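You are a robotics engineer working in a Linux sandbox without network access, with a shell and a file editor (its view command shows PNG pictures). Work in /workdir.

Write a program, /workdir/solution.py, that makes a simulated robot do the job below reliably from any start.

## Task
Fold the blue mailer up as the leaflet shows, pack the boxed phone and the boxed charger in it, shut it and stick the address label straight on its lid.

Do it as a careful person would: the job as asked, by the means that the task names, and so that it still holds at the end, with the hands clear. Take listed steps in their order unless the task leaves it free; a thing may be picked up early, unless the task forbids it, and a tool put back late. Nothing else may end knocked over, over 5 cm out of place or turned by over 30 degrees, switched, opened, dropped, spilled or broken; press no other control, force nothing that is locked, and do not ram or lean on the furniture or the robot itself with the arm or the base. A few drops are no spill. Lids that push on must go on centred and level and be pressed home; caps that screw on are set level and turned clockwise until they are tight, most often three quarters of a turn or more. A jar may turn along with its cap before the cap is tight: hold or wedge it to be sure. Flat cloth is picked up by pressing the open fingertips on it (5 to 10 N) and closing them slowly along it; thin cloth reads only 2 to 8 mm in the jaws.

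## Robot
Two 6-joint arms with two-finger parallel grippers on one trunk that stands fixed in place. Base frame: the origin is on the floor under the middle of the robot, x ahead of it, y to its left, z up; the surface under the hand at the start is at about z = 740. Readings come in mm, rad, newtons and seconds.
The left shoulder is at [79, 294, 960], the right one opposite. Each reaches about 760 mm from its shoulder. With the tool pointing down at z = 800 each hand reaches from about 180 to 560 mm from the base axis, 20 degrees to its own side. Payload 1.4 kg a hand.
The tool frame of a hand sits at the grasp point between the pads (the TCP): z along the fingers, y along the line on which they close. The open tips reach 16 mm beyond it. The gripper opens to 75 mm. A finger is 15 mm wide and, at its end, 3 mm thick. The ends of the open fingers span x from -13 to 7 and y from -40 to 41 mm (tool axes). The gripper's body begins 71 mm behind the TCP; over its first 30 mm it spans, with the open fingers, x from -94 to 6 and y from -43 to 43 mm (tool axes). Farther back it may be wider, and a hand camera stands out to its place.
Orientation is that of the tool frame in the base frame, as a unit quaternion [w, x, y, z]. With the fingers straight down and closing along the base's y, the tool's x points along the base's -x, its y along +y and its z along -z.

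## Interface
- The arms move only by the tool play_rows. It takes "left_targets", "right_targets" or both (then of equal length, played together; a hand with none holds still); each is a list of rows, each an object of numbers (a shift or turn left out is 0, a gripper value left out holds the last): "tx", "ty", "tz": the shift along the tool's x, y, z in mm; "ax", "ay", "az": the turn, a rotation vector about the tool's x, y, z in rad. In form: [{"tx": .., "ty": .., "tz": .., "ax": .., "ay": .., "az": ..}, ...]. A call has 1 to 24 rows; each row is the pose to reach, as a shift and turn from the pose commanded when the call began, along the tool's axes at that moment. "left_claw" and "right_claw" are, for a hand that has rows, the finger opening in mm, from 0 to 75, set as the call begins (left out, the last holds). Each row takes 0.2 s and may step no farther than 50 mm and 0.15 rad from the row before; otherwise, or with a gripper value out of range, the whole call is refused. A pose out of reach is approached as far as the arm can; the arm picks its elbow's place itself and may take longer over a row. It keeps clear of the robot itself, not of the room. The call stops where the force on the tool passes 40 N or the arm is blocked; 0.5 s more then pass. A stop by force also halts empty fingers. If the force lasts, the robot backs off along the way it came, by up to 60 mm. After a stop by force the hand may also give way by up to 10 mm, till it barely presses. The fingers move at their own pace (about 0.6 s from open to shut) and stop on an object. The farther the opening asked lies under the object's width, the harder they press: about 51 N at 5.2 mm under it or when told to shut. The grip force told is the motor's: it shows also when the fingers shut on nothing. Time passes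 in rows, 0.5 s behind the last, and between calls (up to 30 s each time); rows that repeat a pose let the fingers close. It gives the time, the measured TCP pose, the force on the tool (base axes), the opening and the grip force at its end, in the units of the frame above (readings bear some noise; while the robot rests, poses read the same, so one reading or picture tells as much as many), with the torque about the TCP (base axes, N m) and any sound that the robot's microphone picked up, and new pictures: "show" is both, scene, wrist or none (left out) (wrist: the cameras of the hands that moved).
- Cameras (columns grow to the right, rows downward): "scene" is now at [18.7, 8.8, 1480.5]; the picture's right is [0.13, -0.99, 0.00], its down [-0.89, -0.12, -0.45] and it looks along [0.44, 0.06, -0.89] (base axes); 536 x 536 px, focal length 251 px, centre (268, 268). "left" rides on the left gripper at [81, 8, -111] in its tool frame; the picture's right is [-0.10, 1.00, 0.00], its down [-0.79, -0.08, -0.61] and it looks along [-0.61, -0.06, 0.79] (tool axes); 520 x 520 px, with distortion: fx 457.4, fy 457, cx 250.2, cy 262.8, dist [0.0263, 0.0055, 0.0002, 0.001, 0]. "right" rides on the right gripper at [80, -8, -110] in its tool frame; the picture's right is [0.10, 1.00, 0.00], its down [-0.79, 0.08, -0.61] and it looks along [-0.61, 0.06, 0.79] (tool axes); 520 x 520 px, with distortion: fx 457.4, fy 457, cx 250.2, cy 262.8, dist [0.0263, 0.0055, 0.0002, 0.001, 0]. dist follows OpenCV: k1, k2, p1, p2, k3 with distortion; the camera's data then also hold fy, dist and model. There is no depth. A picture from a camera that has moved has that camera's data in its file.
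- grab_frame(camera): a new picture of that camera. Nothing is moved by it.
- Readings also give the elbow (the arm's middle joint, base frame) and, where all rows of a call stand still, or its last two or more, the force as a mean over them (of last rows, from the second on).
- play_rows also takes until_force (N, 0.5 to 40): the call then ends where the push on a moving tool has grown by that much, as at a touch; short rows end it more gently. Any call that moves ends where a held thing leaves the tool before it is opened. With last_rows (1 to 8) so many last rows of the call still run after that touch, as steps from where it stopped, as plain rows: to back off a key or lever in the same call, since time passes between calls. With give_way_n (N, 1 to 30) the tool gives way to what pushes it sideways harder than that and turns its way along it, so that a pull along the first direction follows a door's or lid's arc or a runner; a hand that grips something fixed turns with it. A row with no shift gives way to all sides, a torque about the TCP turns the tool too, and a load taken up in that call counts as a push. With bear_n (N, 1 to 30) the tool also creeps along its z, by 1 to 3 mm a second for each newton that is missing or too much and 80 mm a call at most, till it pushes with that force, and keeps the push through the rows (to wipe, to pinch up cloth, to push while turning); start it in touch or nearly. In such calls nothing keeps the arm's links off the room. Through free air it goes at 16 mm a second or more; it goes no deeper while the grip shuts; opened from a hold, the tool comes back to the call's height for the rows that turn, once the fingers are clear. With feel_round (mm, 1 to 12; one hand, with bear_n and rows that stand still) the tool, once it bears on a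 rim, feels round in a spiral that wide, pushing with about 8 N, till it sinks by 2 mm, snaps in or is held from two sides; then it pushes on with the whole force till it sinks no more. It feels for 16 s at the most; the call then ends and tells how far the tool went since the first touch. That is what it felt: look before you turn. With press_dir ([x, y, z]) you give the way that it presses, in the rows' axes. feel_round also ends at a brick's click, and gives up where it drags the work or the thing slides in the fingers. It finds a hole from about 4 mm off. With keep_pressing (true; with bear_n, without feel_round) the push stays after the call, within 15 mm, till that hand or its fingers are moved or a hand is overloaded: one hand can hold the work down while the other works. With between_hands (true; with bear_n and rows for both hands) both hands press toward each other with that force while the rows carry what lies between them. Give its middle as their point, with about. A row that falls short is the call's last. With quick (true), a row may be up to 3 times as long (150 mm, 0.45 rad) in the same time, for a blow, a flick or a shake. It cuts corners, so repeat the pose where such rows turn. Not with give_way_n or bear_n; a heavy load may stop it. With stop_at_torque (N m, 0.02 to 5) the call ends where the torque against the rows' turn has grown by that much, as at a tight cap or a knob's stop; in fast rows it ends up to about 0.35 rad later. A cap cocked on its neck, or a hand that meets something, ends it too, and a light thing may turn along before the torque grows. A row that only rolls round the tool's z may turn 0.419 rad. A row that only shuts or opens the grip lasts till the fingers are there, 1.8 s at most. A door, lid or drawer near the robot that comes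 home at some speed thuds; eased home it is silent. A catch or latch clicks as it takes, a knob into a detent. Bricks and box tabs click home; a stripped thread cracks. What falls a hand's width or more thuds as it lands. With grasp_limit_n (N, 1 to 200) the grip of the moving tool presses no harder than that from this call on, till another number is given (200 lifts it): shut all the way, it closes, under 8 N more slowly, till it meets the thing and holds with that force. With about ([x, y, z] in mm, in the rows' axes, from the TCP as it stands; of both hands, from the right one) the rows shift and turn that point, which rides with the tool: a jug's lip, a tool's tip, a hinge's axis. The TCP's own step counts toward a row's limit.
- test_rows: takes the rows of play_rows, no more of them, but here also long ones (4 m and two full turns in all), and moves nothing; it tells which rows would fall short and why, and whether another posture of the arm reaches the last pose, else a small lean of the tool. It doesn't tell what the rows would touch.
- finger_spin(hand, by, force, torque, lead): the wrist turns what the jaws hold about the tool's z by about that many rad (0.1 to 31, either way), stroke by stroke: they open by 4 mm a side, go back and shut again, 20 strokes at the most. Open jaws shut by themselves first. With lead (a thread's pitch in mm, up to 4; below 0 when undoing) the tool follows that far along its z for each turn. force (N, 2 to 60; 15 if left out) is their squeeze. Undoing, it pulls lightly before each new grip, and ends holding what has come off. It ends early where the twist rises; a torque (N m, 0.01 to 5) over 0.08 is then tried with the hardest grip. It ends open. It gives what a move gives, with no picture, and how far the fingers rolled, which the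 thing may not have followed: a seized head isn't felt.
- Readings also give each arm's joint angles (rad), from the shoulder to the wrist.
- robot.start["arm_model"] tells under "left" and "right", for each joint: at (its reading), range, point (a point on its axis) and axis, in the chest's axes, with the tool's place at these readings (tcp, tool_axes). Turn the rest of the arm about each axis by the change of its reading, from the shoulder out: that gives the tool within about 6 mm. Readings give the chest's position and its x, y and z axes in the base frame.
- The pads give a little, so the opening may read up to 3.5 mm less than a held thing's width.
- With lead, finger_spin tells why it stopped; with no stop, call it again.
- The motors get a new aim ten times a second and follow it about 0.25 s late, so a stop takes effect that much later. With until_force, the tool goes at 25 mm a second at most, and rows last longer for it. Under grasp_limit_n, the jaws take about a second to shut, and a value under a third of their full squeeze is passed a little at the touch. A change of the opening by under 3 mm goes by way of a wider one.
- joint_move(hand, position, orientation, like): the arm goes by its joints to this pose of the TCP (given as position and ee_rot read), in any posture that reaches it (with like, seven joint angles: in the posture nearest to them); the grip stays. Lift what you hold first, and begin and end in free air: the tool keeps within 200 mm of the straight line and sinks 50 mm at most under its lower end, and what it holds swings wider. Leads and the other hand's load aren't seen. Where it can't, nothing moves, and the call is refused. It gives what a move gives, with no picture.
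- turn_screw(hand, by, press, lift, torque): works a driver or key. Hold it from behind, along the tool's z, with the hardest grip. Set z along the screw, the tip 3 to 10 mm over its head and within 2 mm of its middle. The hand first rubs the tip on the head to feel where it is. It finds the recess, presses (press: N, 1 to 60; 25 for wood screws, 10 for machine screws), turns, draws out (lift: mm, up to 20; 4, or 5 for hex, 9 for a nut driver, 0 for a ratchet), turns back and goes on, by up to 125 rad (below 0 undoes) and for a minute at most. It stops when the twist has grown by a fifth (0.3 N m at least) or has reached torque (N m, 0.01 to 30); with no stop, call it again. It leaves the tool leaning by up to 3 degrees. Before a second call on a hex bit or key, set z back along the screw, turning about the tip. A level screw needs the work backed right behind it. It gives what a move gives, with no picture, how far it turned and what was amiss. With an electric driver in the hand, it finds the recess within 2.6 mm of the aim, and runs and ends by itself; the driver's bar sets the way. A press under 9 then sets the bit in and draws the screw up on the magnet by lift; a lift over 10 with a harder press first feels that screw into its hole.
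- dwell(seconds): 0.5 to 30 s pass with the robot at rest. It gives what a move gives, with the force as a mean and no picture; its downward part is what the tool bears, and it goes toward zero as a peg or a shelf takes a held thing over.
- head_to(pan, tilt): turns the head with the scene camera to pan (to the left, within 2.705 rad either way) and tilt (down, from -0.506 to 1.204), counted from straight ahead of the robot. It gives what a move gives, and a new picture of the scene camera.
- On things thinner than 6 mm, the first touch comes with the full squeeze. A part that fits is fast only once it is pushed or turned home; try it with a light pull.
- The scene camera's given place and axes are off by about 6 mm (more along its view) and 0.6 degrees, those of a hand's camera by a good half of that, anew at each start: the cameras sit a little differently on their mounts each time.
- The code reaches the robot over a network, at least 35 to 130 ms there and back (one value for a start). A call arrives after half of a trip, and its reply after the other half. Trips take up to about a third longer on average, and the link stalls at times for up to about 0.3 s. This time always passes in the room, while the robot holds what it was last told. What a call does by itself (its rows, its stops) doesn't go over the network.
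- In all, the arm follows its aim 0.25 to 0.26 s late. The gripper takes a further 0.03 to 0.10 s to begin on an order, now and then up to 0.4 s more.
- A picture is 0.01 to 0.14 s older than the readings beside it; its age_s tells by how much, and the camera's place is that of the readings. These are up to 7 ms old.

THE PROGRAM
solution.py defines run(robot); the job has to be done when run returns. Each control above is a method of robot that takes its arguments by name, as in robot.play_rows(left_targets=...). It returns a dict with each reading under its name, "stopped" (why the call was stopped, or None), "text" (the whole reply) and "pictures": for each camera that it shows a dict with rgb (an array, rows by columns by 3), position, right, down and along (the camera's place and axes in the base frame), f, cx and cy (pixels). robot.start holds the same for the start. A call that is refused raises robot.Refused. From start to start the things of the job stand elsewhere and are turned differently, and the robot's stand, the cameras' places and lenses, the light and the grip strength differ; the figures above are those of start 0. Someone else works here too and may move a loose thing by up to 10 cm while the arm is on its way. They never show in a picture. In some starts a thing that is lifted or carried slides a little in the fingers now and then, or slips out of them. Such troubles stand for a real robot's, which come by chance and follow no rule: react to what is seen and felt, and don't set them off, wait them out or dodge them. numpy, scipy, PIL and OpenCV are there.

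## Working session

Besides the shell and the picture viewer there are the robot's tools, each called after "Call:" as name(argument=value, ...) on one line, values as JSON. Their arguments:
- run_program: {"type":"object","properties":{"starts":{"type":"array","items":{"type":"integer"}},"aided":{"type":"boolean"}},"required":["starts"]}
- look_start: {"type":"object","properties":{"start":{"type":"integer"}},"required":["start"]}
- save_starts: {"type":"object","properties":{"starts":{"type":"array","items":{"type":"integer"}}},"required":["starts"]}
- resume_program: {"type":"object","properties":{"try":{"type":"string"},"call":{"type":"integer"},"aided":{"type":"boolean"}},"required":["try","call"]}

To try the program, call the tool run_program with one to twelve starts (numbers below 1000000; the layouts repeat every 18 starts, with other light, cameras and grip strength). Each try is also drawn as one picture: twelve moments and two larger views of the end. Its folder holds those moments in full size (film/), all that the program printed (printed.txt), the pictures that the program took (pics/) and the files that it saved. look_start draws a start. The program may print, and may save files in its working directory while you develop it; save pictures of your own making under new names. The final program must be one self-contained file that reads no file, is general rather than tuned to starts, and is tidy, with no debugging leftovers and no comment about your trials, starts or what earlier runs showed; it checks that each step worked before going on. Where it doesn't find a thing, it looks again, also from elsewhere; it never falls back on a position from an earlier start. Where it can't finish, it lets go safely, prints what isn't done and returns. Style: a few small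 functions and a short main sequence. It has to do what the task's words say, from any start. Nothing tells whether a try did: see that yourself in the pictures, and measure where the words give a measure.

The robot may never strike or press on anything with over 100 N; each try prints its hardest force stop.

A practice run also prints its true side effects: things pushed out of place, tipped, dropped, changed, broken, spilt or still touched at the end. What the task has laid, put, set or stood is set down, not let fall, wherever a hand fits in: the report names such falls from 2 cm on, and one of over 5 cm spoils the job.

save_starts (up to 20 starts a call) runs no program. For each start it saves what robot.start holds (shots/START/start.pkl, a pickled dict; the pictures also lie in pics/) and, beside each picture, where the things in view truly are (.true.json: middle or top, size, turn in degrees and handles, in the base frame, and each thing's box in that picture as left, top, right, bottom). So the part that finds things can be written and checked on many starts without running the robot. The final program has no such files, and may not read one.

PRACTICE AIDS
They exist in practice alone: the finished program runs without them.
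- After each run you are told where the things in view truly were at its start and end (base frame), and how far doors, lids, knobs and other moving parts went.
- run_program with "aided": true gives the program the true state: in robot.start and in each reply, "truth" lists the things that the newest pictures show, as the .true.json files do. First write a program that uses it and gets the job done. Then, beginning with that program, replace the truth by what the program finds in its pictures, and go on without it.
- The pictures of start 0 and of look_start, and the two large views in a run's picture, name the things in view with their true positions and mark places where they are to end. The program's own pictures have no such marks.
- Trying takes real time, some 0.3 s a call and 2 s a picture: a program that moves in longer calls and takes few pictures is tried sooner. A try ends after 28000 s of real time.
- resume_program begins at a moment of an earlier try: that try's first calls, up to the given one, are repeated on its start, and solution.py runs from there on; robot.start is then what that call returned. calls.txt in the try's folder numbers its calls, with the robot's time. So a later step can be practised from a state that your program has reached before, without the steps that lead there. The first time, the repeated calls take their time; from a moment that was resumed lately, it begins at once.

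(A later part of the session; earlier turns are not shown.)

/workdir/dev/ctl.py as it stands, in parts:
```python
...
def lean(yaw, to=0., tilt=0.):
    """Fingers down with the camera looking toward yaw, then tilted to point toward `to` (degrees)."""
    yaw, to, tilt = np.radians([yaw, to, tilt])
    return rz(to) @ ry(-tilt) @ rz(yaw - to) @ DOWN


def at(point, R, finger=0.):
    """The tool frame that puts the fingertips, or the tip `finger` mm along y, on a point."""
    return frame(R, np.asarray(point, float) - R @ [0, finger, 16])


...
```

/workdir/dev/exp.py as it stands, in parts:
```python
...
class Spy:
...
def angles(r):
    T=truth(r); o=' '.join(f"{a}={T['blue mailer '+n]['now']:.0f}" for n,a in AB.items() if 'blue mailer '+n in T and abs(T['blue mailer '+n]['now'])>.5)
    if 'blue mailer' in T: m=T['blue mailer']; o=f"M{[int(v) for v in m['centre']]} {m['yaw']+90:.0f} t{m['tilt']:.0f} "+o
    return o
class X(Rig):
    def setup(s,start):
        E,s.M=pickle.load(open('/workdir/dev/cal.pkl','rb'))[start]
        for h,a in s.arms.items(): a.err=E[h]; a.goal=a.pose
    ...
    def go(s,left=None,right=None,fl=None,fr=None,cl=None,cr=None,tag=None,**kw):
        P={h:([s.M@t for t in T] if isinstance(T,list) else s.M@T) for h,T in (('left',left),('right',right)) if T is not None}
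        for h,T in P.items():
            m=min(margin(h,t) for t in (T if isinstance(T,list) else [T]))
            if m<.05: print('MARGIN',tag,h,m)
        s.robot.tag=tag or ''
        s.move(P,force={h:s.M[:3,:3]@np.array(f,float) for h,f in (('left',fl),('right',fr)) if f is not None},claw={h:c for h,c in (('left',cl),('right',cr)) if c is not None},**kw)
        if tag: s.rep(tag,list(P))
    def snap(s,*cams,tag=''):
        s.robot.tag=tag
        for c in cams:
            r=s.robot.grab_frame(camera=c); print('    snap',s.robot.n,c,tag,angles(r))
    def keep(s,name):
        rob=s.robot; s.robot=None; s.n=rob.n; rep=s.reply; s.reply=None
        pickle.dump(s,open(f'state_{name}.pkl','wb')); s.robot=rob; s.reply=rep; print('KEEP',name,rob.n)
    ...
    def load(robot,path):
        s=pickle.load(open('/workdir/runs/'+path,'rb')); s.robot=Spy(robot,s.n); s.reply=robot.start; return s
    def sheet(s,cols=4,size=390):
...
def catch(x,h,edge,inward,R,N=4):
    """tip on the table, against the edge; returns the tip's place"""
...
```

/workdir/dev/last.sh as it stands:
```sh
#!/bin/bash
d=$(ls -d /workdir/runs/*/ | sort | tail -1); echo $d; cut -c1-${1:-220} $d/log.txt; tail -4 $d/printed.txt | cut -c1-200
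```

View /workdir/v/a.png

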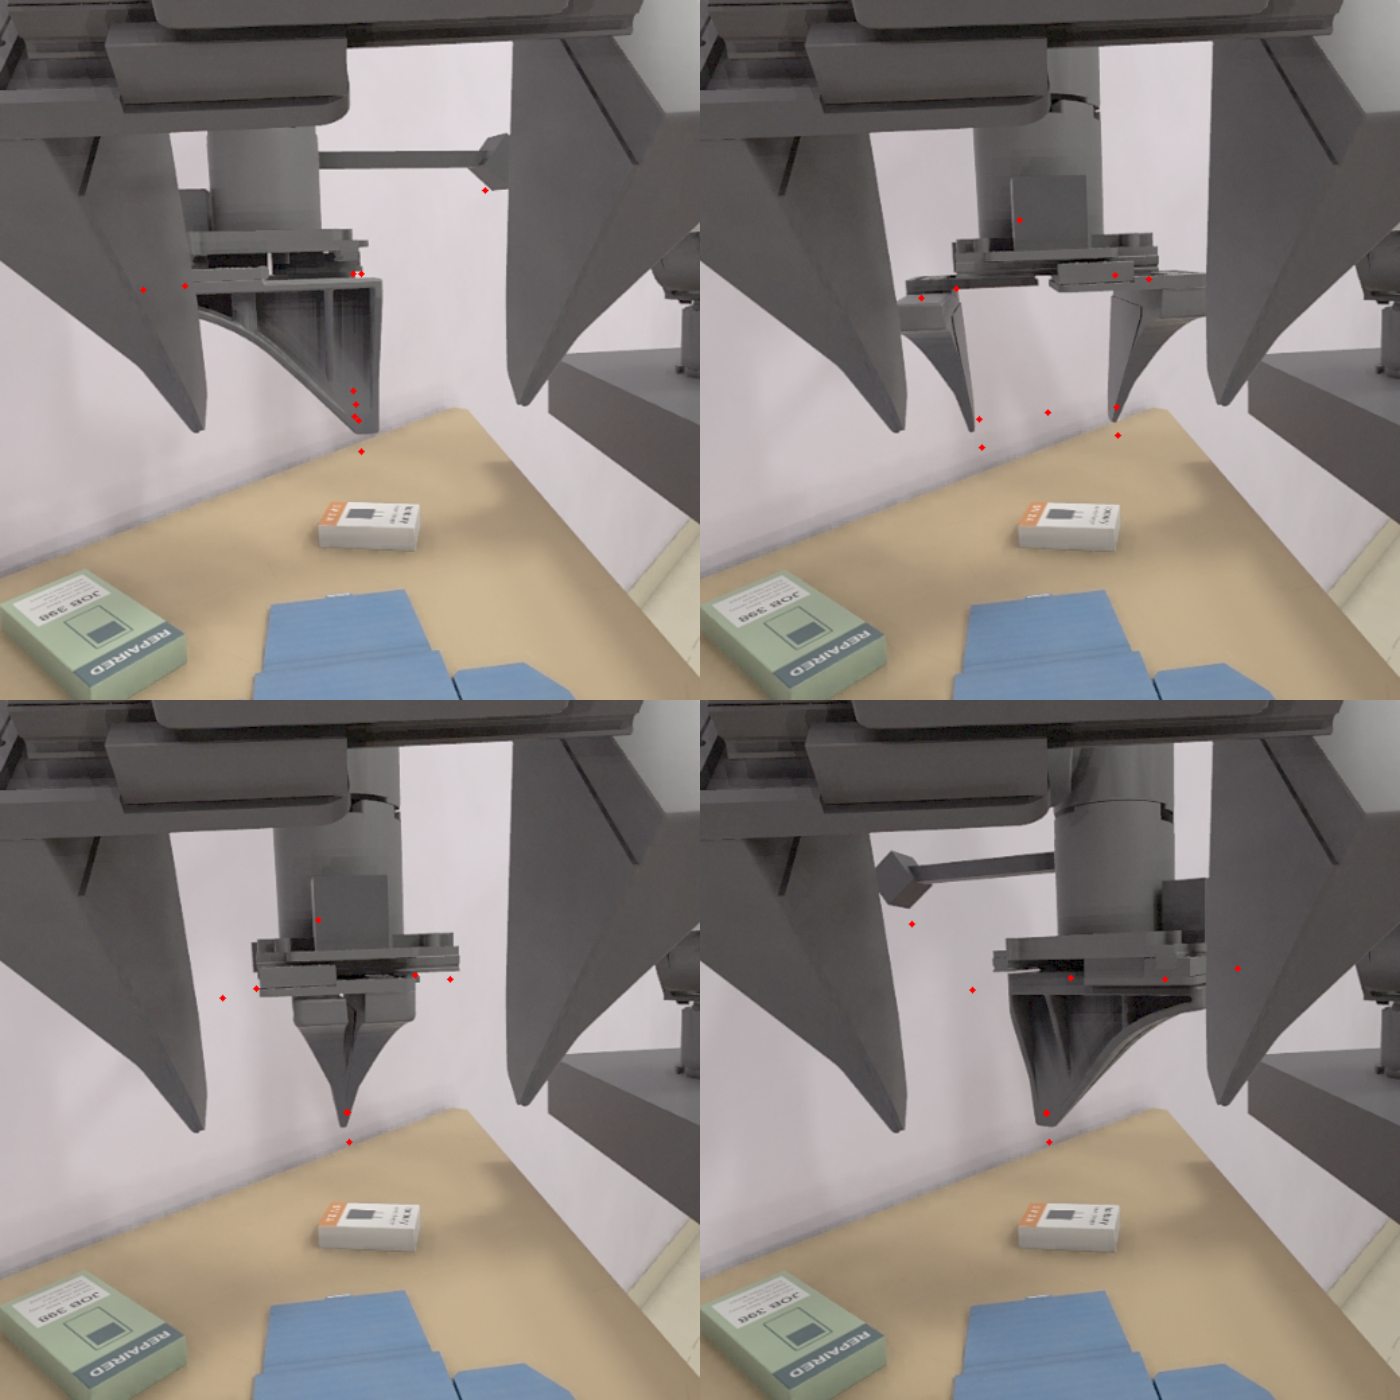

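View /workdir/runs/012_start0/film.png

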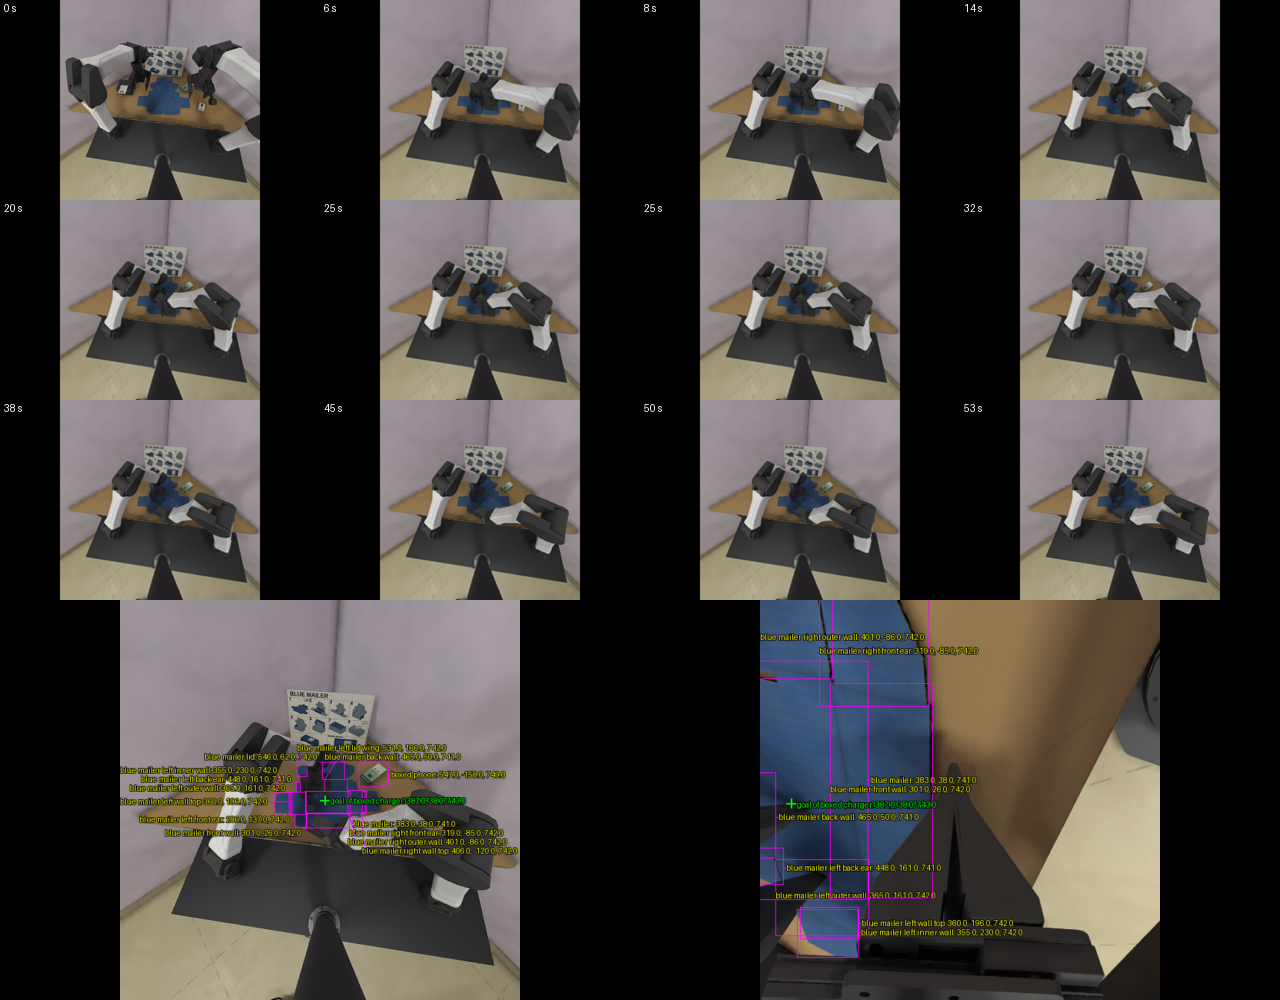

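```bash
cd /workdir && ls runs/002_start0/pics runs/002_start0; cat runs/012_start0/printed.txt | head -50; python -c "
import json
for s in (0,):
  d=json.load(open(f'shots/{s}/pics/000_scene.true.json'))
  for t in d['things']:
    if 'handles' in t or 'pivot' in t: print(t['name'],t.get('centre'),t.get('pivot'),t.get('handles'))
"
```

```text
runs/002_start0:
calls.txt
film
film.png
pics
printed.txt
solution.py

runs/002_start0/pics:
000_left.json
000_left.png
000_right.json
000_right.png
000_scene.json
000_scene.png
002_left.json
002_left.png
003_left.json
003_left.png
005_left.json
005_left.png
006_left.json
006_left.png
007_left.json
007_left.png
009_left.json
009_left.png
010_scene.json
010_scene.png
blue mailer left wall top [363.0, 196.0, 741.0] [363.0, 192.0, 741.0] None
blue mailer left outer wall [366.0, 161.0, 741.0] [368.0, 129.0, 741.0] None
blue mailer left inner wall [360.0, 229.0, 741.0] [363.0, 199.0, 741.0] [[359.0, 253.0, 741.0]]
blue mailer left front ear [286.0, 142.0, 741.0] [285.0, 119.0, 741.0] [[288.0, 159.0, 741.0]]
blue mailer left back ear [448.0, 155.0, 741.0] [452.0, 132.0, 741.0] [[443.0, 171.0, 741.0]]
blue mailer front wall [293.0, 30.0, 741.0] [324.0, 32.0, 741.0] None
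blue mailer right front ear [303.0, -82.0, 741.0] [299.0, -60.0, 741.0] [[308.0, -99.0, 741.0]]
blue mailer back wall [459.0, 43.0, 741.0] [427.0, 40.0, 741.0] None
blue mailer left lid wing [531.0, 154.0, 741.0] [532.0, 131.0, 741.0] [[539.0, 177.0, 741.0]]
blue mailer right inner wall [391.0, -157.0, 741.0] [388.0, -126.0, 741.0] [[393.0, -180.0, 741.0]]
```

```bash
cd /workdir && python -c "
import cv2,numpy as np
ims=[cv2.imread(f'runs/002_start0/pics/{n}_left.png') for n in ('003','005','006','007')]
cv2.imwrite('v/b.png',np.vstack([np.hstack([cv2.resize(i[::-1,::-1],None,fx=1.4,fy=1.4,interpolation=cv2.INTER_CUBIC) for i in ims[:2]]),np.hstack([cv2.resize(i[::-1,::-1],None,fx=1.4,fy=1.4,interpolation=cv2.INTER_CUBIC) for i in ims[2:]])]))
"
```

```text
(no output)
```

View /workdir/v/b.png

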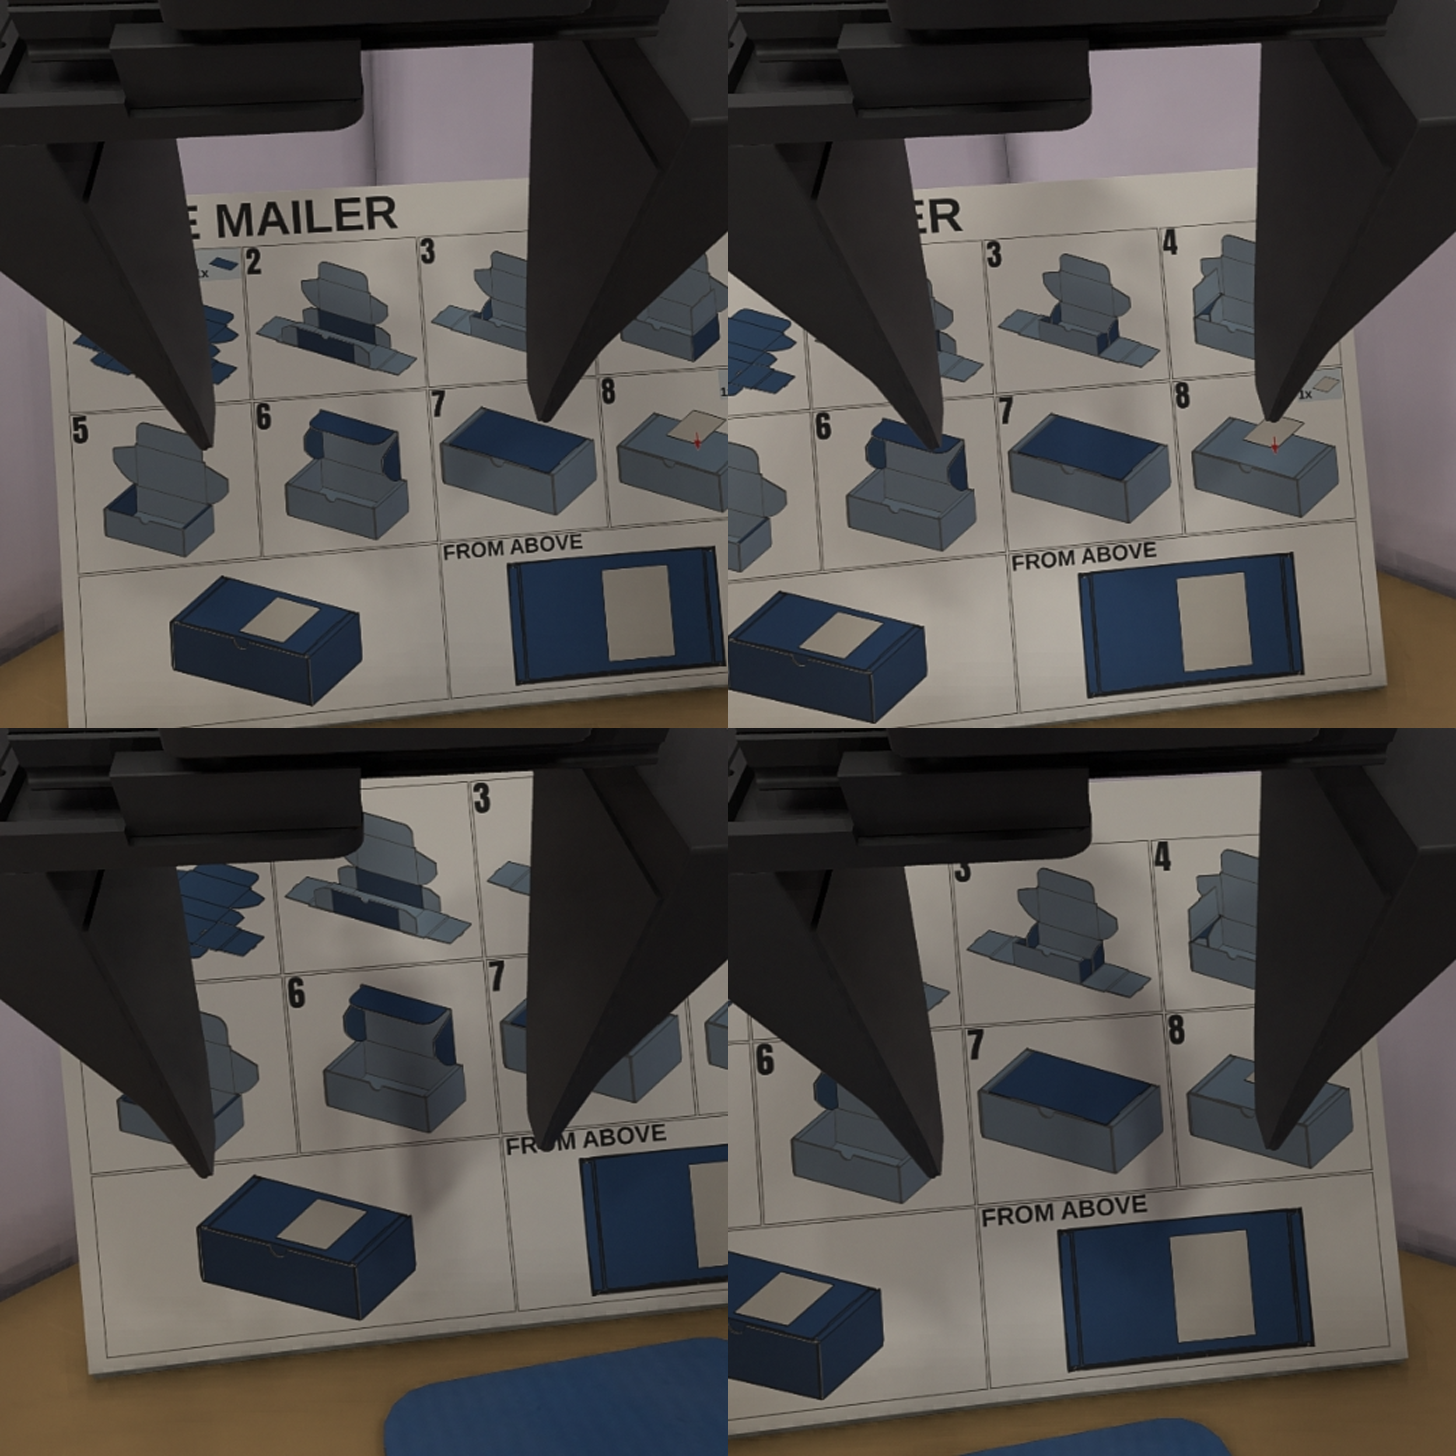

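View /workdir/v/mosaic.png

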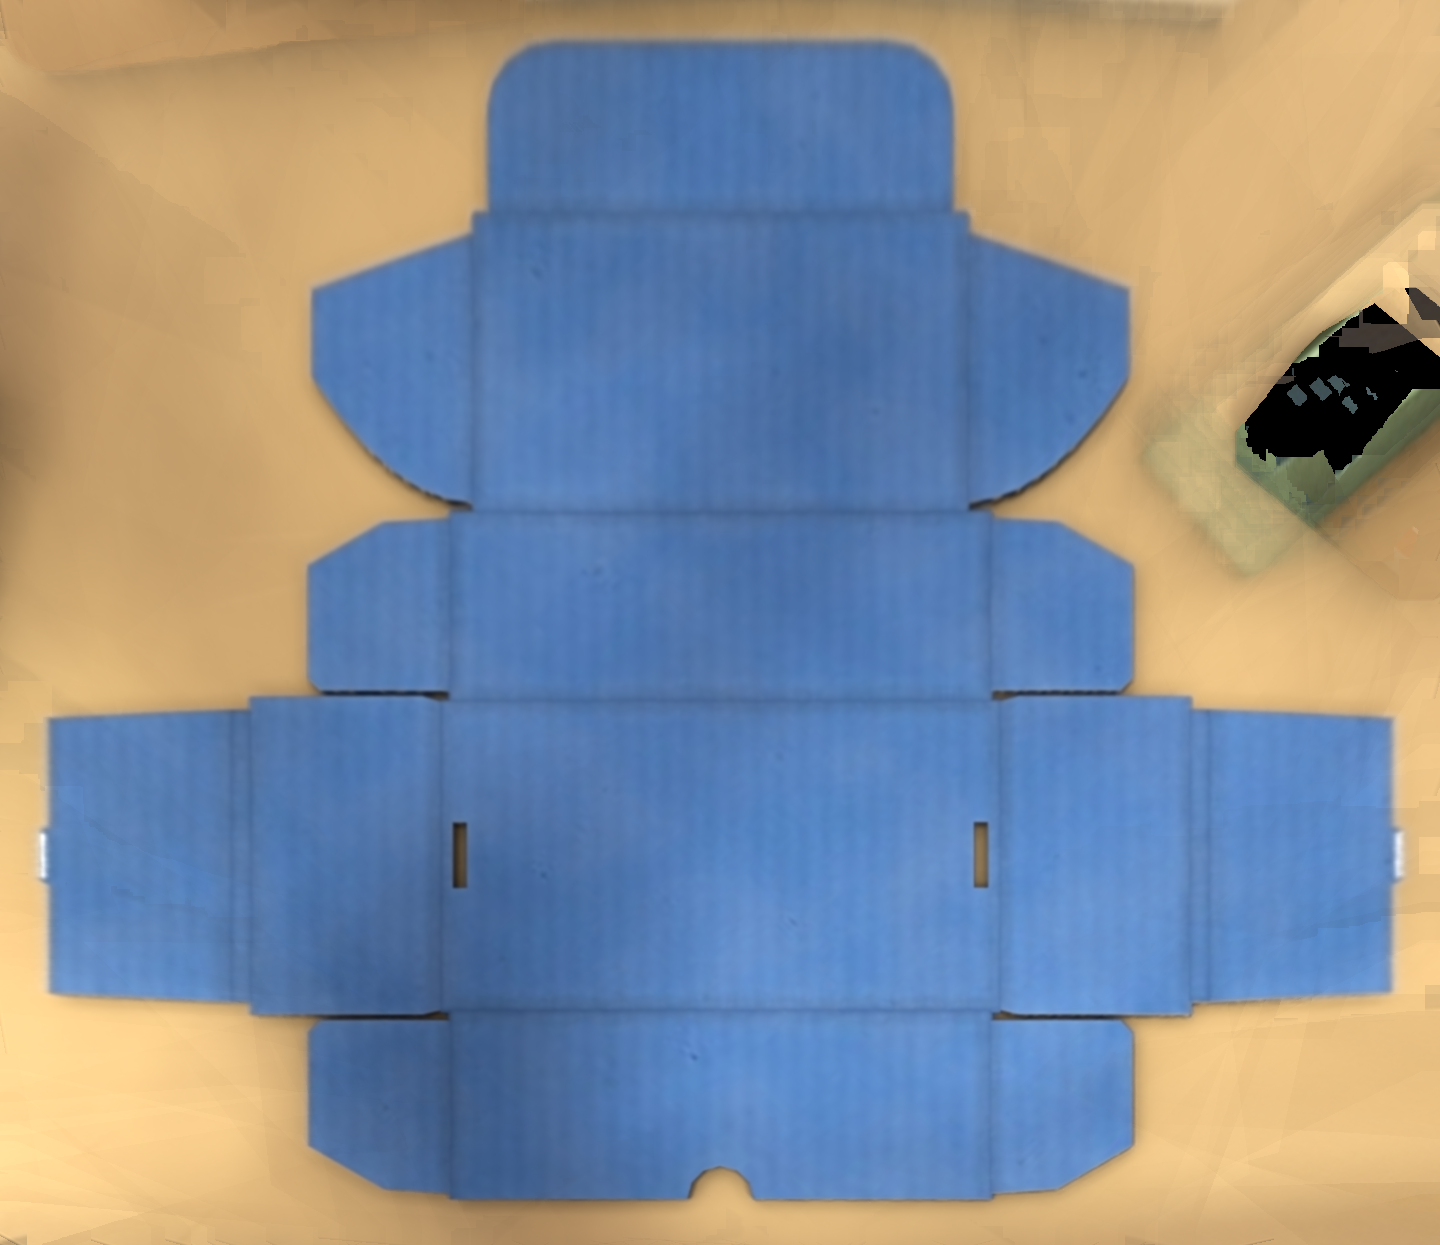

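```bash
cd /workdir && cat > solution.py <<'EOF'
import sys; sys.path.insert(0,'/workdir/dev')
from exp import *
def run(robot):
    x=X(Spy(robot)); x.setup('start0')
    H=lean(0,-90,10)
    x.go(left=at([-75,40,100],H),right=at([-78,-150,100],lean(0)),cl=40,cr=0)
    x.go(left=at([-75,40,12],H),step=15,settle=1)
    x.go(left=at([-75,40,3],H),fl=[0,0,-18],step=4,tag='hold',show='right'[:0] or 'both')
    R=lean(0)
    p=catch(x,'right',[-78,-137,0],[0,1,0],R,4); z0=p[2]; L=-90-p[1]
    P=lambda a,r=L: at([-78,-90-r*np.cos(np.radians(a)),z0+r*np.sin(np.radians(a))],R)
    for a in (3,6,10,15,20,30,40):
        x.go(right=P(a),fr=[0,4,0] if a<35 else [0,2,0],step=3,tag=f'a{a}')
    x.snap('right')
    for a in (50,70,90,110,130,150,170):
        r=38
        x.go(right=[P(b,r if b>55 else L) for b in range(40,a+1,10)],fr=[0,1,0],step=8,tag=f'to{a}')
        x.go(right=[P(b,r) for b in range(a,39,-10)]+[at([-78,-150,25],R)],step=15,tag='rel')
    x.snap('right')
    r=x.robot.dwell(seconds=20); print(angles(r))
    x.sheet()
EOF
```

```text
(no output)
```

Call:
run_program(starts=[0], aided=true)

```text
start 0: the program ran to its end; ended at 82 s after 33 calls; force stops 0; side effects: pc mailer front is still touched; picture: runs/013_start0/film.png
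truly, at the start (base frame, mm): blue mailer middle [376.0, 36.0, 741.0], turned -86.0 degrees; boxed phone middle [547.0, -158.0, 749.0], turned 46.0 degrees; blue mailer inside top [380.0, 37.0, 743.0], turned -86.0 degrees; boxed charger middle [366.0, -279.0, 750.0], turned 77.0 degrees; address label middle [414.0, 384.0, 815.0], turned -90.0 degrees; blue mailer left wall top middle [363.0, 196.0, 741.0], turned to -0.0 degrees (shut 90.0, open 0.0); blue mailer left outer wall middle [366.0, 161.0, 741.0], turned to -0.0 degrees (shut 90.0, open 0.0); blue mailer left inner wall middle [360.0, 229.0, 741.0], turned to -0.0 degrees (shut 90.0, open 0.0); blue mailer left front ear middle [286.0, 142.0, 741.0], turned to -0.0 degrees (shut 90.0, open 0.0); blue mailer left back ear middle [448.0, 155.0, 741.0], turned to 0.0 degrees (shut 90.0, open 0.0); blue mailer front wall middle [293.0, 30.0, 741.0], turned to 0.0 degrees (shut 90.0, open 0.0); blue mailer right front ear middle [303.0, -82.0, 741.0], turned to -0.0 degrees (shut 90.0, open 0.0); blue mailer back wall middle [459.0, 43.0, 741.0], turned to -0.0 degrees (shut 90.0, open 0.0); blue mailer left lid wing middle [531.0, 154.0, 741.0], turned to 0.0 degrees (shut 90.0, open 0.0); label feeder middle [457.0, 384.0, 777.0], turned -90.0 degrees; blue mailer right inner wall middle [391.0, -157.0, 741.0], turned to -0.0 degrees (shut 90.0, open 0.0)
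truly, at the end (base frame, mm): blue mailer middle [376.0, 36.0, 742.0], turned -85.0 degrees; boxed phone middle [547.0, -158.0, 749.0], turned 46.0 degrees; blue mailer inside top [380.0, 37.0, 743.0], turned -85.0 degrees; boxed charger middle [366.0, -279.0, 750.0], turned 77.0 degrees; blue mailer front wall middle [293.0, 30.0, 741.0], turned to 0.0 degrees (shut 90.0, open 0.0); blue mailer right front ear middle [303.0, -82.0, 744.0], turned to 7.3 degrees (shut 90.0, open 0.0); blue mailer left front ear middle [285.0, 142.0, 741.0], turned to 0.1 degrees (shut 90.0, open 0.0); blue mailer right wall top middle [388.0, -123.0, 742.0], turned to -0.0 degrees (shut 90.0, open 0.0); blue mailer right outer wall middle [385.0, -88.0, 742.0], turned to -0.0 degrees (shut 90.0, open 0.0); blue mailer right inner wall middle [391.0, -157.0, 742.0], turned to -0.0 degrees (shut 90.0, open 0.0); blue mailer left outer wall middle [366.0, 161.0, 742.0], turned to 0.0 degrees (shut 90.0, open 0.0); blue mailer left wall top middle [363.0, 196.0, 742.0], turned to -0.0 degrees (shut 90.0, open 0.0); blue mailer back wall middle [459.0, 43.0, 742.0], turned to -0.0 degrees (shut 90.0, open 0.0); blue mailer left inner wall middle [360.0, 229.0, 742.0], turned to -0.0 degrees (shut 90.0, open 0.0); blue mailer right back ear middle [466.0, -69.0, 742.0], turned to -0.0 degrees (shut 90.0, open 0.0); blue mailer lid middle [540.0, 49.0, 742.0], turned to -0.0 degrees (shut 90.0, open 0.0)
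truly, parts that move: blue mailer left wall top turns from 90 (shut) to 0 (open) degrees: -0 at the start, -0 to -0 on the way, -0 at the end; blue mailer left outer wall turns from 90 (shut) to 0 (open) degrees: -0 at the start, -0 to -0 on the way, 0 at the end; blue mailer left inner wall turns from 90 (shut) to 0 (open) degrees: -0 at the start, -0 to -0 on the way, -0 at the end; blue mailer left front ear turns from 90 (shut) to 0 (open) degrees: -0 at the start, -0 to 0.1 on the way, 0.1 at the end; blue mailer left back ear turns from 90 (shut) to 0 (open) degrees: 0 at the start, 0 to 0 on the way, 0 at the end; blue mailer front wall turns from 90 (shut) to 0 (open) degrees: 0 at the start, 0 to 0 on the way, 0 at the end; blue mailer right front ear turns from 90 (shut) to 0 (open) degrees: -0 at the start, -0 to 17.6 on the way, 7.3 at the end; blue mailer back wall turns from 90 (shut) to 0 (open) degrees: -0 at the start, -0 to -0 on the way, -0 at the end
```

```bash
cd /workdir && dev/last.sh
```

```text
/workdir/runs/013_start0/
  4 hold       l [-76.4  44.5   5.2] e[-1.4  4.5  2.2] f[ -0.2  -1.3 -20.3] w40 | M[376, 36, 742] 4 t0 
  7 down       r [ -76.8 -144.6    1.5] e[1.2 1.4 0.5] f[-0.3  0.2 -3.4] w0 | M[376, 36, 742] 4 t0 
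  8 in         r [ -77.8 -138.5    1.5] e[ 0.2  0.5 -0. ] f[-0.1  1.9 -1.8] w0 | M[376, 36, 742] 4 t0 
  9 in         r [ -78.2 -137.6    1.4] e[-0.2  1.4 -0.1] f[-0.   3.8 -2.8] w0 | M[376, 36, 742] 4 t0 
 10 a3         r [ -77.7 -137.8    2.9] e[ 0.3 -0.2 -1. ] f[0.1 4.  0.3] w0 | M[376, 36, 742] 4 t0 rfe=1
 11 a6         r [ -77.9 -137.4    6.1] e[ 0.1 -0.1 -0.2] f[0.1 4.  0.7] w0 | M[376, 36, 742] 4 t0 rfe=5
 12 a10        r [ -77.8 -137.2    9.4] e[ 0.2 -0.3 -0.2] f[0.1 3.9 1. ] w0 | M[376, 36, 742] 4 t0 rfe=9
 13 a15        r [ -78.  -136.4   12.6] e[-0.  -0.4 -1.1] f[0.1 3.7 2.1] w0 | M[376, 36, 742] 4 t0 rfe=13
 14 a20        r [ -78.  -135.4   16.4] e[-0.  -0.6 -1.3] f[0.1 3.7 2.2] w0 | M[376, 36, 742] 5 t0 rfe=18
 15 a30        r [ -76.6 -115.5   27.6] e[ 1.4 15.7  2.4] f[0.5 1.5 1.6] w0 | M[376, 36, 742] 5 t0 rfe=7
 16 a40        r [ -74.3 -112.8   34.1] e[ 3.7 13.6  2.1] f[ 0.1 -0.5  0.6] w0 | M[376, 36, 742] 5 t0 rfe=7
    snap 17 right  M[376, 36, 742] 5 t0 rfe=7
 18 to50       r [ -77.1 -112.2   39.1] e[0.9 8.5 1.2] f[ 0.3 -0.5  0.7] w0 | M[376, 36, 742] 5 t0 rfe=7
 19 rel        r [ -79.7 -149.5   24.8] e[-1.7  0.5 -0.2] f[ 0.3 -0.5  0.9] w0 | M[376, 36, 742] 5 t0 rfe=7
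 20 to70       r [-77.8 -99.1  36.5] e[ 0.2  3.9 -0.6] f[-0.1 -0.2  1.6] w0 | M[376, 36, 742] 5 t0 rfe=7
 21 rel        r [ -79.  -149.3   25.5] e[-1.   0.7  0.5] f[ 0.3 -0.1 -0.2] w0 | M[376, 36, 742] 5 t0 rfe=7
 22 to90       r [-77.9 -85.4  38.8] e[ 0.1  4.6 -0.5] f[-0.1 -0.2  1.6] w0 | M[376, 36, 742] 5 t0 rfe=7
 23 rel        r [ -78.3 -148.9   25.8] e[-0.3  1.1  0.8] f[ 0.2 -0.1 -0.8] w0 | M[376, 36, 742] 5 t0 rfe=7
 24 to110      r [-75.5 -73.4  37.9] e[2.5 3.6 0.8] f[-0.3  0.1 -0.6] w0 | M[376, 36, 742] 5 t0 rfe=7
 25 rel        r [ -79.5 -149.5   25.9] e[-1.5  0.5  0.9] f[ 0.3 -0.2 -0. ] w0 | M[376, 36, 742] 5 t0 rfe=7
   ! 26 ['the right forearm leant on something, up to 9 N']
 26 to130      r [-69.2 -65.7  36.4] e[ 8.8 -0.1  5.9] f[-1.1  0.7 -5.5] w0 | M[376, 36, 742] 5 t0 rfe=7
   ! 27 ['the right forearm leant on something, up to 7 N']
 27 rel        r [ -79.1 -150.    25.4] e[-1.1 -0.   0.4] f[ 0.2 -0.1  0.7] w0 | M[376, 36, 742] 5 t0 rfe=7
   ! 28 ['right hand out of reach, approached as far as the arm can: row 17 (row 17: the arm would meet the other arm; short by 5.0 mm and 0.0 rad)', 'the right forearm leant on something, up to 10 N']
 28 to150      r [-69.6 -62.1  32.7] e[ 8.4 -5.  12.4] f[-1.2  1.5 -8.5] w0 | M[376, 36, 742] 5 t0 rfe=7
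   ! 29 ['the right forearm leant on something, up to 10 N']
 29 rel        r [ -78.5 -154.    29.9] e[-0.5 -4.   4.9] f[-0.   0.4 -4. ] w0 | M[376, 36, 742] 5 t0 rfe=7
   ! 30 ['right hand out of reach, approached as far as the arm can: row 18 (row 18: the arm would meet the other arm; short by 4.0 mm and 0.0 rad)', 'the right forearm leant on something, up to 11 N']
 30 to170      r [-71.1 -58.8  33.9] e[ 6.9 -6.2 25.9] f[ -1.1   2.7 -13.5] w0 | M[376, 36, 742] 5 t0 rfe=7
   ! 31 ['the right forearm leant on something, up to 9 N']
 31 rel        r [ -78.6 -155.9   38.9] e[-0.6 -5.9 13.9] f[-0.2  1.2 -9.9] w0 | M[376, 36, 742] 5 t0 rfe=7
    snap 32 right  M[376, 36, 742] 5 t0 rfe=7
M[376, 36, 742] 5 t0 rfe=7
```

```bash
cd /workdir && cat >> dev/exp.py <<'EOF'
def arc(hinge,out,a,r,off=0.):
    """point at angle a (deg) round a hinge, r along the panel, off on its outer side"""
    a=np.radians(a); out=np.array(out,float); Z=np.array([0,0,1.])
    return np.array(hinge,float)+r*(np.cos(a)*out+np.sin(a)*Z)+off*(np.sin(a)*out-np.cos(a)*Z)
EOF
cat > solution.py <<'EOF'
import sys; sys.path.insert(0,'/workdir/dev')
from exp import *
def run(robot):
    x=X(Spy(robot)); x.setup('start0')
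    H=lean(0,-90,20)
    x.go(left=at([-75,75,100],H),right=at([-78,-150,100],lean(0)),cl=0,cr=0)
    x.go(left=at([-75,75,12],H),step=15,settle=1)
    x.go(left=at([-75,75,3],H),fl=[0,-2,-20],step=4,tag='hold',show='both')
    R=lean(0); hg=[-78,-90,1.5]; o=[0,-1,0]
    p=catch(x,'right',[-78,-137,0],[0,1,0],R,4); L=-90-p[1]
    x.go(right=at(arc(hg,o,16,L),R),fr=[0,4,0],step=3,tag='lift')
    x.go(right=at(arc(hg,o,16,L+10),R),step=5,tag='off')
    R=lean(0,90,35)
    x.go(right=at([-78,-150,8],R),settle=1)
    x.go(right=at([-78,-146,1],R),fr=[0,0,-2],step=3,tag='down')
    x.go(right=at([-78,-130,1],R),fr=[0,1,-2],step=3,tag='under',show='wrist')
    r=38
    for a in (20,30,40,50,70,90,110,130,150,170):
        x.go(right=[at(arc(hg,o,b,r,3),R) for b in range(10,a+1,10)],step=8,tag=f'to{a}')
        x.go(right=[at(arc(hg,o,b,r,3),R) for b in range(a,9,-10)]+[at([-78,-130,2],R)],step=15,tag='rel')
    x.snap('right')
    r=x.robot.dwell(seconds=20); print(angles(r))
    x.sheet()
EOF
```

```text
(no output)
```

Call:
run_program(starts=[0], aided=true)

```text
start 0: the program ran to its end; ended at 91 s after 37 calls; force stops 0; side effects: pc mailer front is still touched; pc mailer right front ear is still touched; picture: runs/014_start0/film.png
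truly, at the start (base frame, mm): blue mailer middle [376.0, 36.0, 741.0], turned -86.0 degrees; boxed phone middle [547.0, -158.0, 749.0], turned 46.0 degrees; blue mailer inside top [380.0, 37.0, 743.0], turned -86.0 degrees; boxed charger middle [366.0, -279.0, 750.0], turned 77.0 degrees; address label middle [414.0, 384.0, 815.0], turned -90.0 degrees; blue mailer left wall top middle [363.0, 196.0, 741.0], turned to -0.0 degrees (shut 90.0, open 0.0); blue mailer left outer wall middle [366.0, 161.0, 741.0], turned to -0.0 degrees (shut 90.0, open 0.0); blue mailer left inner wall middle [360.0, 229.0, 741.0], turned to -0.0 degrees (shut 90.0, open 0.0); blue mailer left front ear middle [286.0, 142.0, 741.0], turned to -0.0 degrees (shut 90.0, open 0.0); blue mailer left back ear middle [448.0, 155.0, 741.0], turned to 0.0 degrees (shut 90.0, open 0.0); blue mailer front wall middle [293.0, 30.0, 741.0], turned to 0.0 degrees (shut 90.0, open 0.0); blue mailer right front ear middle [303.0, -82.0, 741.0], turned to -0.0 degrees (shut 90.0, open 0.0); blue mailer back wall middle [459.0, 43.0, 741.0], turned to -0.0 degrees (shut 90.0, open 0.0); blue mailer left lid wing middle [531.0, 154.0, 741.0], turned to 0.0 degrees (shut 90.0, open 0.0); label feeder middle [457.0, 384.0, 777.0], turned -90.0 degrees; blue mailer right inner wall middle [391.0, -157.0, 741.0], turned to -0.0 degrees (shut 90.0, open 0.0)
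truly, at the end (base frame, mm): blue mailer middle [376.0, 36.0, 742.0], turned -86.0 degrees; boxed phone middle [547.0, -158.0, 749.0], turned 46.0 degrees; blue mailer inside top [379.0, 36.0, 743.0], turned -86.0 degrees; boxed charger middle [366.0, -279.0, 750.0], turned 77.0 degrees; address label middle [414.0, 384.0, 815.0], turned -90.0 degrees; blue mailer right front ear middle [303.0, -83.0, 741.0], turned to -0.0 degrees (shut 90.0, open 0.0); blue mailer left front ear middle [285.0, 142.0, 742.0], turned to 0.1 degrees (shut 90.0, open 0.0); blue mailer right outer wall middle [385.0, -89.0, 742.0], turned to -0.0 degrees (shut 90.0, open 0.0); blue mailer right wall top middle [388.0, -124.0, 742.0], turned to -0.0 degrees (shut 90.0, open 0.0); blue mailer left outer wall middle [366.0, 160.0, 742.0], turned to 0.1 degrees (shut 90.0, open 0.0); blue mailer front wall middle [293.0, 29.0, 741.0], turned to 0.0 degrees (shut 90.0, open 0.0); blue mailer right inner wall middle [391.0, -157.0, 742.0], turned to -0.0 degrees (shut 90.0, open 0.0); blue mailer left wall top middle [363.0, 195.0, 742.0], turned to -0.0 degrees (shut 90.0, open 0.0); blue mailer left inner wall middle [361.0, 229.0, 742.0], turned to -0.0 degrees (shut 90.0, open 0.0); blue mailer left back ear middle [448.0, 154.0, 742.0], turned to -0.0 degrees (shut 90.0, open 0.0); blue mailer right back ear middle [466.0, -70.0, 742.0], turned to -0.0 degrees (shut 90.0, open 0.0)
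truly, parts that move: blue mailer left wall top turns from 90 (shut) to 0 (open) degrees: -0 at the start, -0 to -0 on the way, -0 at the end; blue mailer left outer wall turns from 90 (shut) to 0 (open) degrees: -0 at the start, -0 to 0.1 on the way, 0.1 at the end; blue mailer left inner wall turns from 90 (shut) to 0 (open) degrees: -0 at the start, -0 to -0 on the way, -0 at the end; blue mailer left front ear turns from 90 (shut) to 0 (open) degrees: -0 at the start, -0 to 0.1 on the way, 0.1 at the end; blue mailer left back ear turns from 90 (shut) to 0 (open) degrees: 0 at the start, 0 to 0 on the way, -0 at the end; blue mailer front wall turns from 90 (shut) to 0 (open) degrees: 0 at the start, 0 to 0 on the way, 0 at the end; blue mailer right front ear turns from 90 (shut) to 0 (open) degrees: -0 at the start, -0.1 to 13.1 on the way, -0 at the end; blue mailer back wall turns from 90 (shut) to 0 (open) degrees: -0 at the start, -0 to -0 on the way, -0 at the end
```

```bash
cd /workdir && dev/last.sh
```

```text
/workdir/runs/014_start0/
  4 hold       l [-72.4  82.3   3.1] e[2.6 7.3 0.1] f[ -0.5  -4.5 -21.7] w0 | M[376, 36, 742] 4 t0 
  7 down       r [ -76.8 -144.8    1.2] e[1.2 1.2 0.2] f[-0.3  0.3 -3.3] w0 | M[376, 36, 742] 4 t0 
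  8 in         r [ -78.  -138.4    2. ] e[-0.   0.6  0.8] f[-0.1  1.9 -2. ] w0 | M[376, 36, 742] 4 t0 
  9 in         r [ -78.3 -137.8    2.1] e[-0.3  1.2  1. ] f[ 0.   3.9 -3.6] w0 | M[376, 36, 742] 4 t0 
 10 lift       r [ -77.9 -136.3   13.1] e[ 0.1 -0.3 -1.6] f[0.1 3.9 1.8] w0 | M[376, 36, 742] 4 t0 rfe=13
 11 off        r [ -79.6 -149.9   17.3] e[-1.6 -4.3 -0.2] f[ 0.1  0.4 -0.3] w0 | M[376, 36, 742] 4 t0 
 14 down       r [ -76.6 -149.8    1.6] e[ 1.4 -3.8  0.6] f[-0.   3.  -4.7] w0 | M[376, 36, 742] 4 t0 
 15 under      r [ -73.9 -139.2    1.7] e[ 4.1 -9.2  0.7] f[-0.6  7.8 -9.2] w0 | M[376, 36, 742] 4 t0 
 16 to20       r [ -78.5 -131.     8.1] e[-0.5 -4.3 -3.6] f[0.6 1.1 1.4] w0 | M[376, 36, 742] 4 t0 rfe=1
 17 rel        r [ -74.1 -128.     4.5] e[3.9 2.  2.5] f[-0.2 -0.6  0.6] w0 | M[376, 36, 742] 4 t0 
 18 to30       r [ -76.5 -122.5   19.9] e[1.5 1.9 1.9] f[-0.2 -0.6  0.1] w0 | M[376, 36, 742] 4 t0 
 19 rel        r [ -79.6 -129.     4.7] e[-1.6  1.   2.7] f[ 0.3 -0.2 -0. ] w0 | M[376, 36, 742] 4 t0 
 20 to40       r [ -78.4 -119.9   25.9] e[-0.4  1.2  2.3] f[-0.   0.2 -1.1] w0 | M[376, 36, 742] 4 t0 
 21 rel        r [ -80.2 -127.8    4.3] e[-2.2  2.2  2.3] f[ 0.4 -0.6 -0.1] w0 | M[376, 36, 742] 4 t0 
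 22 to50       r [ -77.8 -114.2   30.2] e[0.2 2.6 1.5] f[-0.1 -1.4  1.3] w0 | M[376, 36, 742] 4 t0 
 23 rel        r [ -81.9 -129.8    4.5] e[-3.9  0.2  2.5] f[ 0.4 -0.2  0.1] w0 | M[376, 36, 742] 4 t0 
 24 to70       r [ -76.7 -105.8   37.1] e[1.3 0.1 1. ] f[-0.3  0.7 -1.5] w0 | M[376, 36, 742] 4 t0 
 25 rel        r [ -80.2 -130.2    4.6] e[-2.2 -0.2  2.6] f[ 0.4  1.5 -2.5] w0 | M[376, 36, 742] 4 t0 
 26 to90       r [-77.8 -92.9  40.6] e[0.2 0.1 1.1] f[-0.   0.6 -1.1] w0 | M[376, 36, 742] 4 t0 
 27 rel        r [ -80.1 -129.3    4.5] e[-2.1  0.7  2.5] f[ 0.4  0.3 -0.8] w0 | M[376, 36, 742] 4 t0 
 28 to110      r [-78.4 -80.   38.1] e[-0.4 -0.2 -0.1] f[ 0.   0.9 -1.3] w0 | M[376, 36, 742] 4 t0 
 29 rel        r [ -80.5 -129.5    4.5] e[-2.5  0.5  2.5] f[ 0.3  0.7 -1.5] w0 | M[376, 36, 742] 4 t0 
 30 to130      r [-80.  -65.3  30.5] e[-2.   2.6 -2.1] f[ 0.1 -1.7  1.5] w0 | M[376, 36, 742] 4 t0 
 31 rel        r [ -79.6 -129.9    4.6] e[-1.6  0.1  2.6] f[ 0.1  0.7 -1.5] w0 | M[376, 36, 742] 4 t0 
 32 to150      r [-78.4 -57.9  23.2] e[-0.4  0.7  0.1] f[ 0.3  0.5 -0.6] w0 | M[376, 36, 742] 4 t0 
 33 rel        r [ -80.4 -129.3    4.6] e[-2.4  0.7  2.6] f[ 0.3  0.5 -1.4] w0 | M[376, 36, 742] 4 t0 
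 34 to170      r [-79.2 -51.5  10.8] e[-1.2  1.6 -0.2] f[ 0.1 -0.5  0.1] w0 | M[376, 36, 742] 4 t0 
 35 rel        r [ -80.4 -130.6    4.5] e[-2.4 -0.6  2.5] f[ 0.2  1.1 -1.8] w0 | M[376, 36, 742] 4 t0 
    snap 36 right  M[376, 36, 742] 4 t0 
M[376, 36, 742] 4 t0 
```

```bash
cd /workdir && cat > solution.py <<'EOF'
import sys; sys.path.insert(0,'/workdir/dev')
from exp import *
def run(robot):
    x=X(Spy(robot)); x.setup('start0')
    H=lean(0,-90,15)
    x.go(left=at([-75,72,100],H),right=at([-78,-150,100],lean(0)),cl=0,cr=0)
    x.go(left=at([-75,72,12],H),step=15,settle=1)
    x.go(left=at([-75,72,3],H),fl=[0,-2,-20],step=4,tag='hold',show='both')
    R=lean(0); hg=[-78,-90,1.5]; o=[0,-1,0]
    p=catch(x,'right',[-78,-137,0],[0,1,0],R,6); L=-90-p[1]
    for a in (8,16,22,28,34,40):
        x.go(right=at(arc(hg,o,a,L),R),fr=arc([0,0,0],o,a,-7,-min(a/10,1.5)),step=3,tag=f'lift{a}')
    x.go(right=at(arc(hg,o,30,L+15),R),step=5,tag='off')
    R=lean(0,90,35)
    x.go(right=at([-78,-150,8],R),settle=1)
    x.go(right=at([-78,-130,4],R),step=3,tag='under',show='wrist')
    x.keep('ear')
    r=38
    for a in (50,70,90,110,130,150,170):
        x.go(right=[at(arc(hg,o,b,r,3),R) for b in range(10,a+1,10)],step=8,tag=f'to{a}')
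        x.go(right=[at(arc(hg,o,b,r,3),R) for b in range(a,9,-10)]+[at([-78,-130,4],R)],step=15,tag='rel')
    x.snap('right')
    r=x.robot.dwell(seconds=20); print(angles(r))
    x.sheet()
EOF
```

```text
(no output)
```

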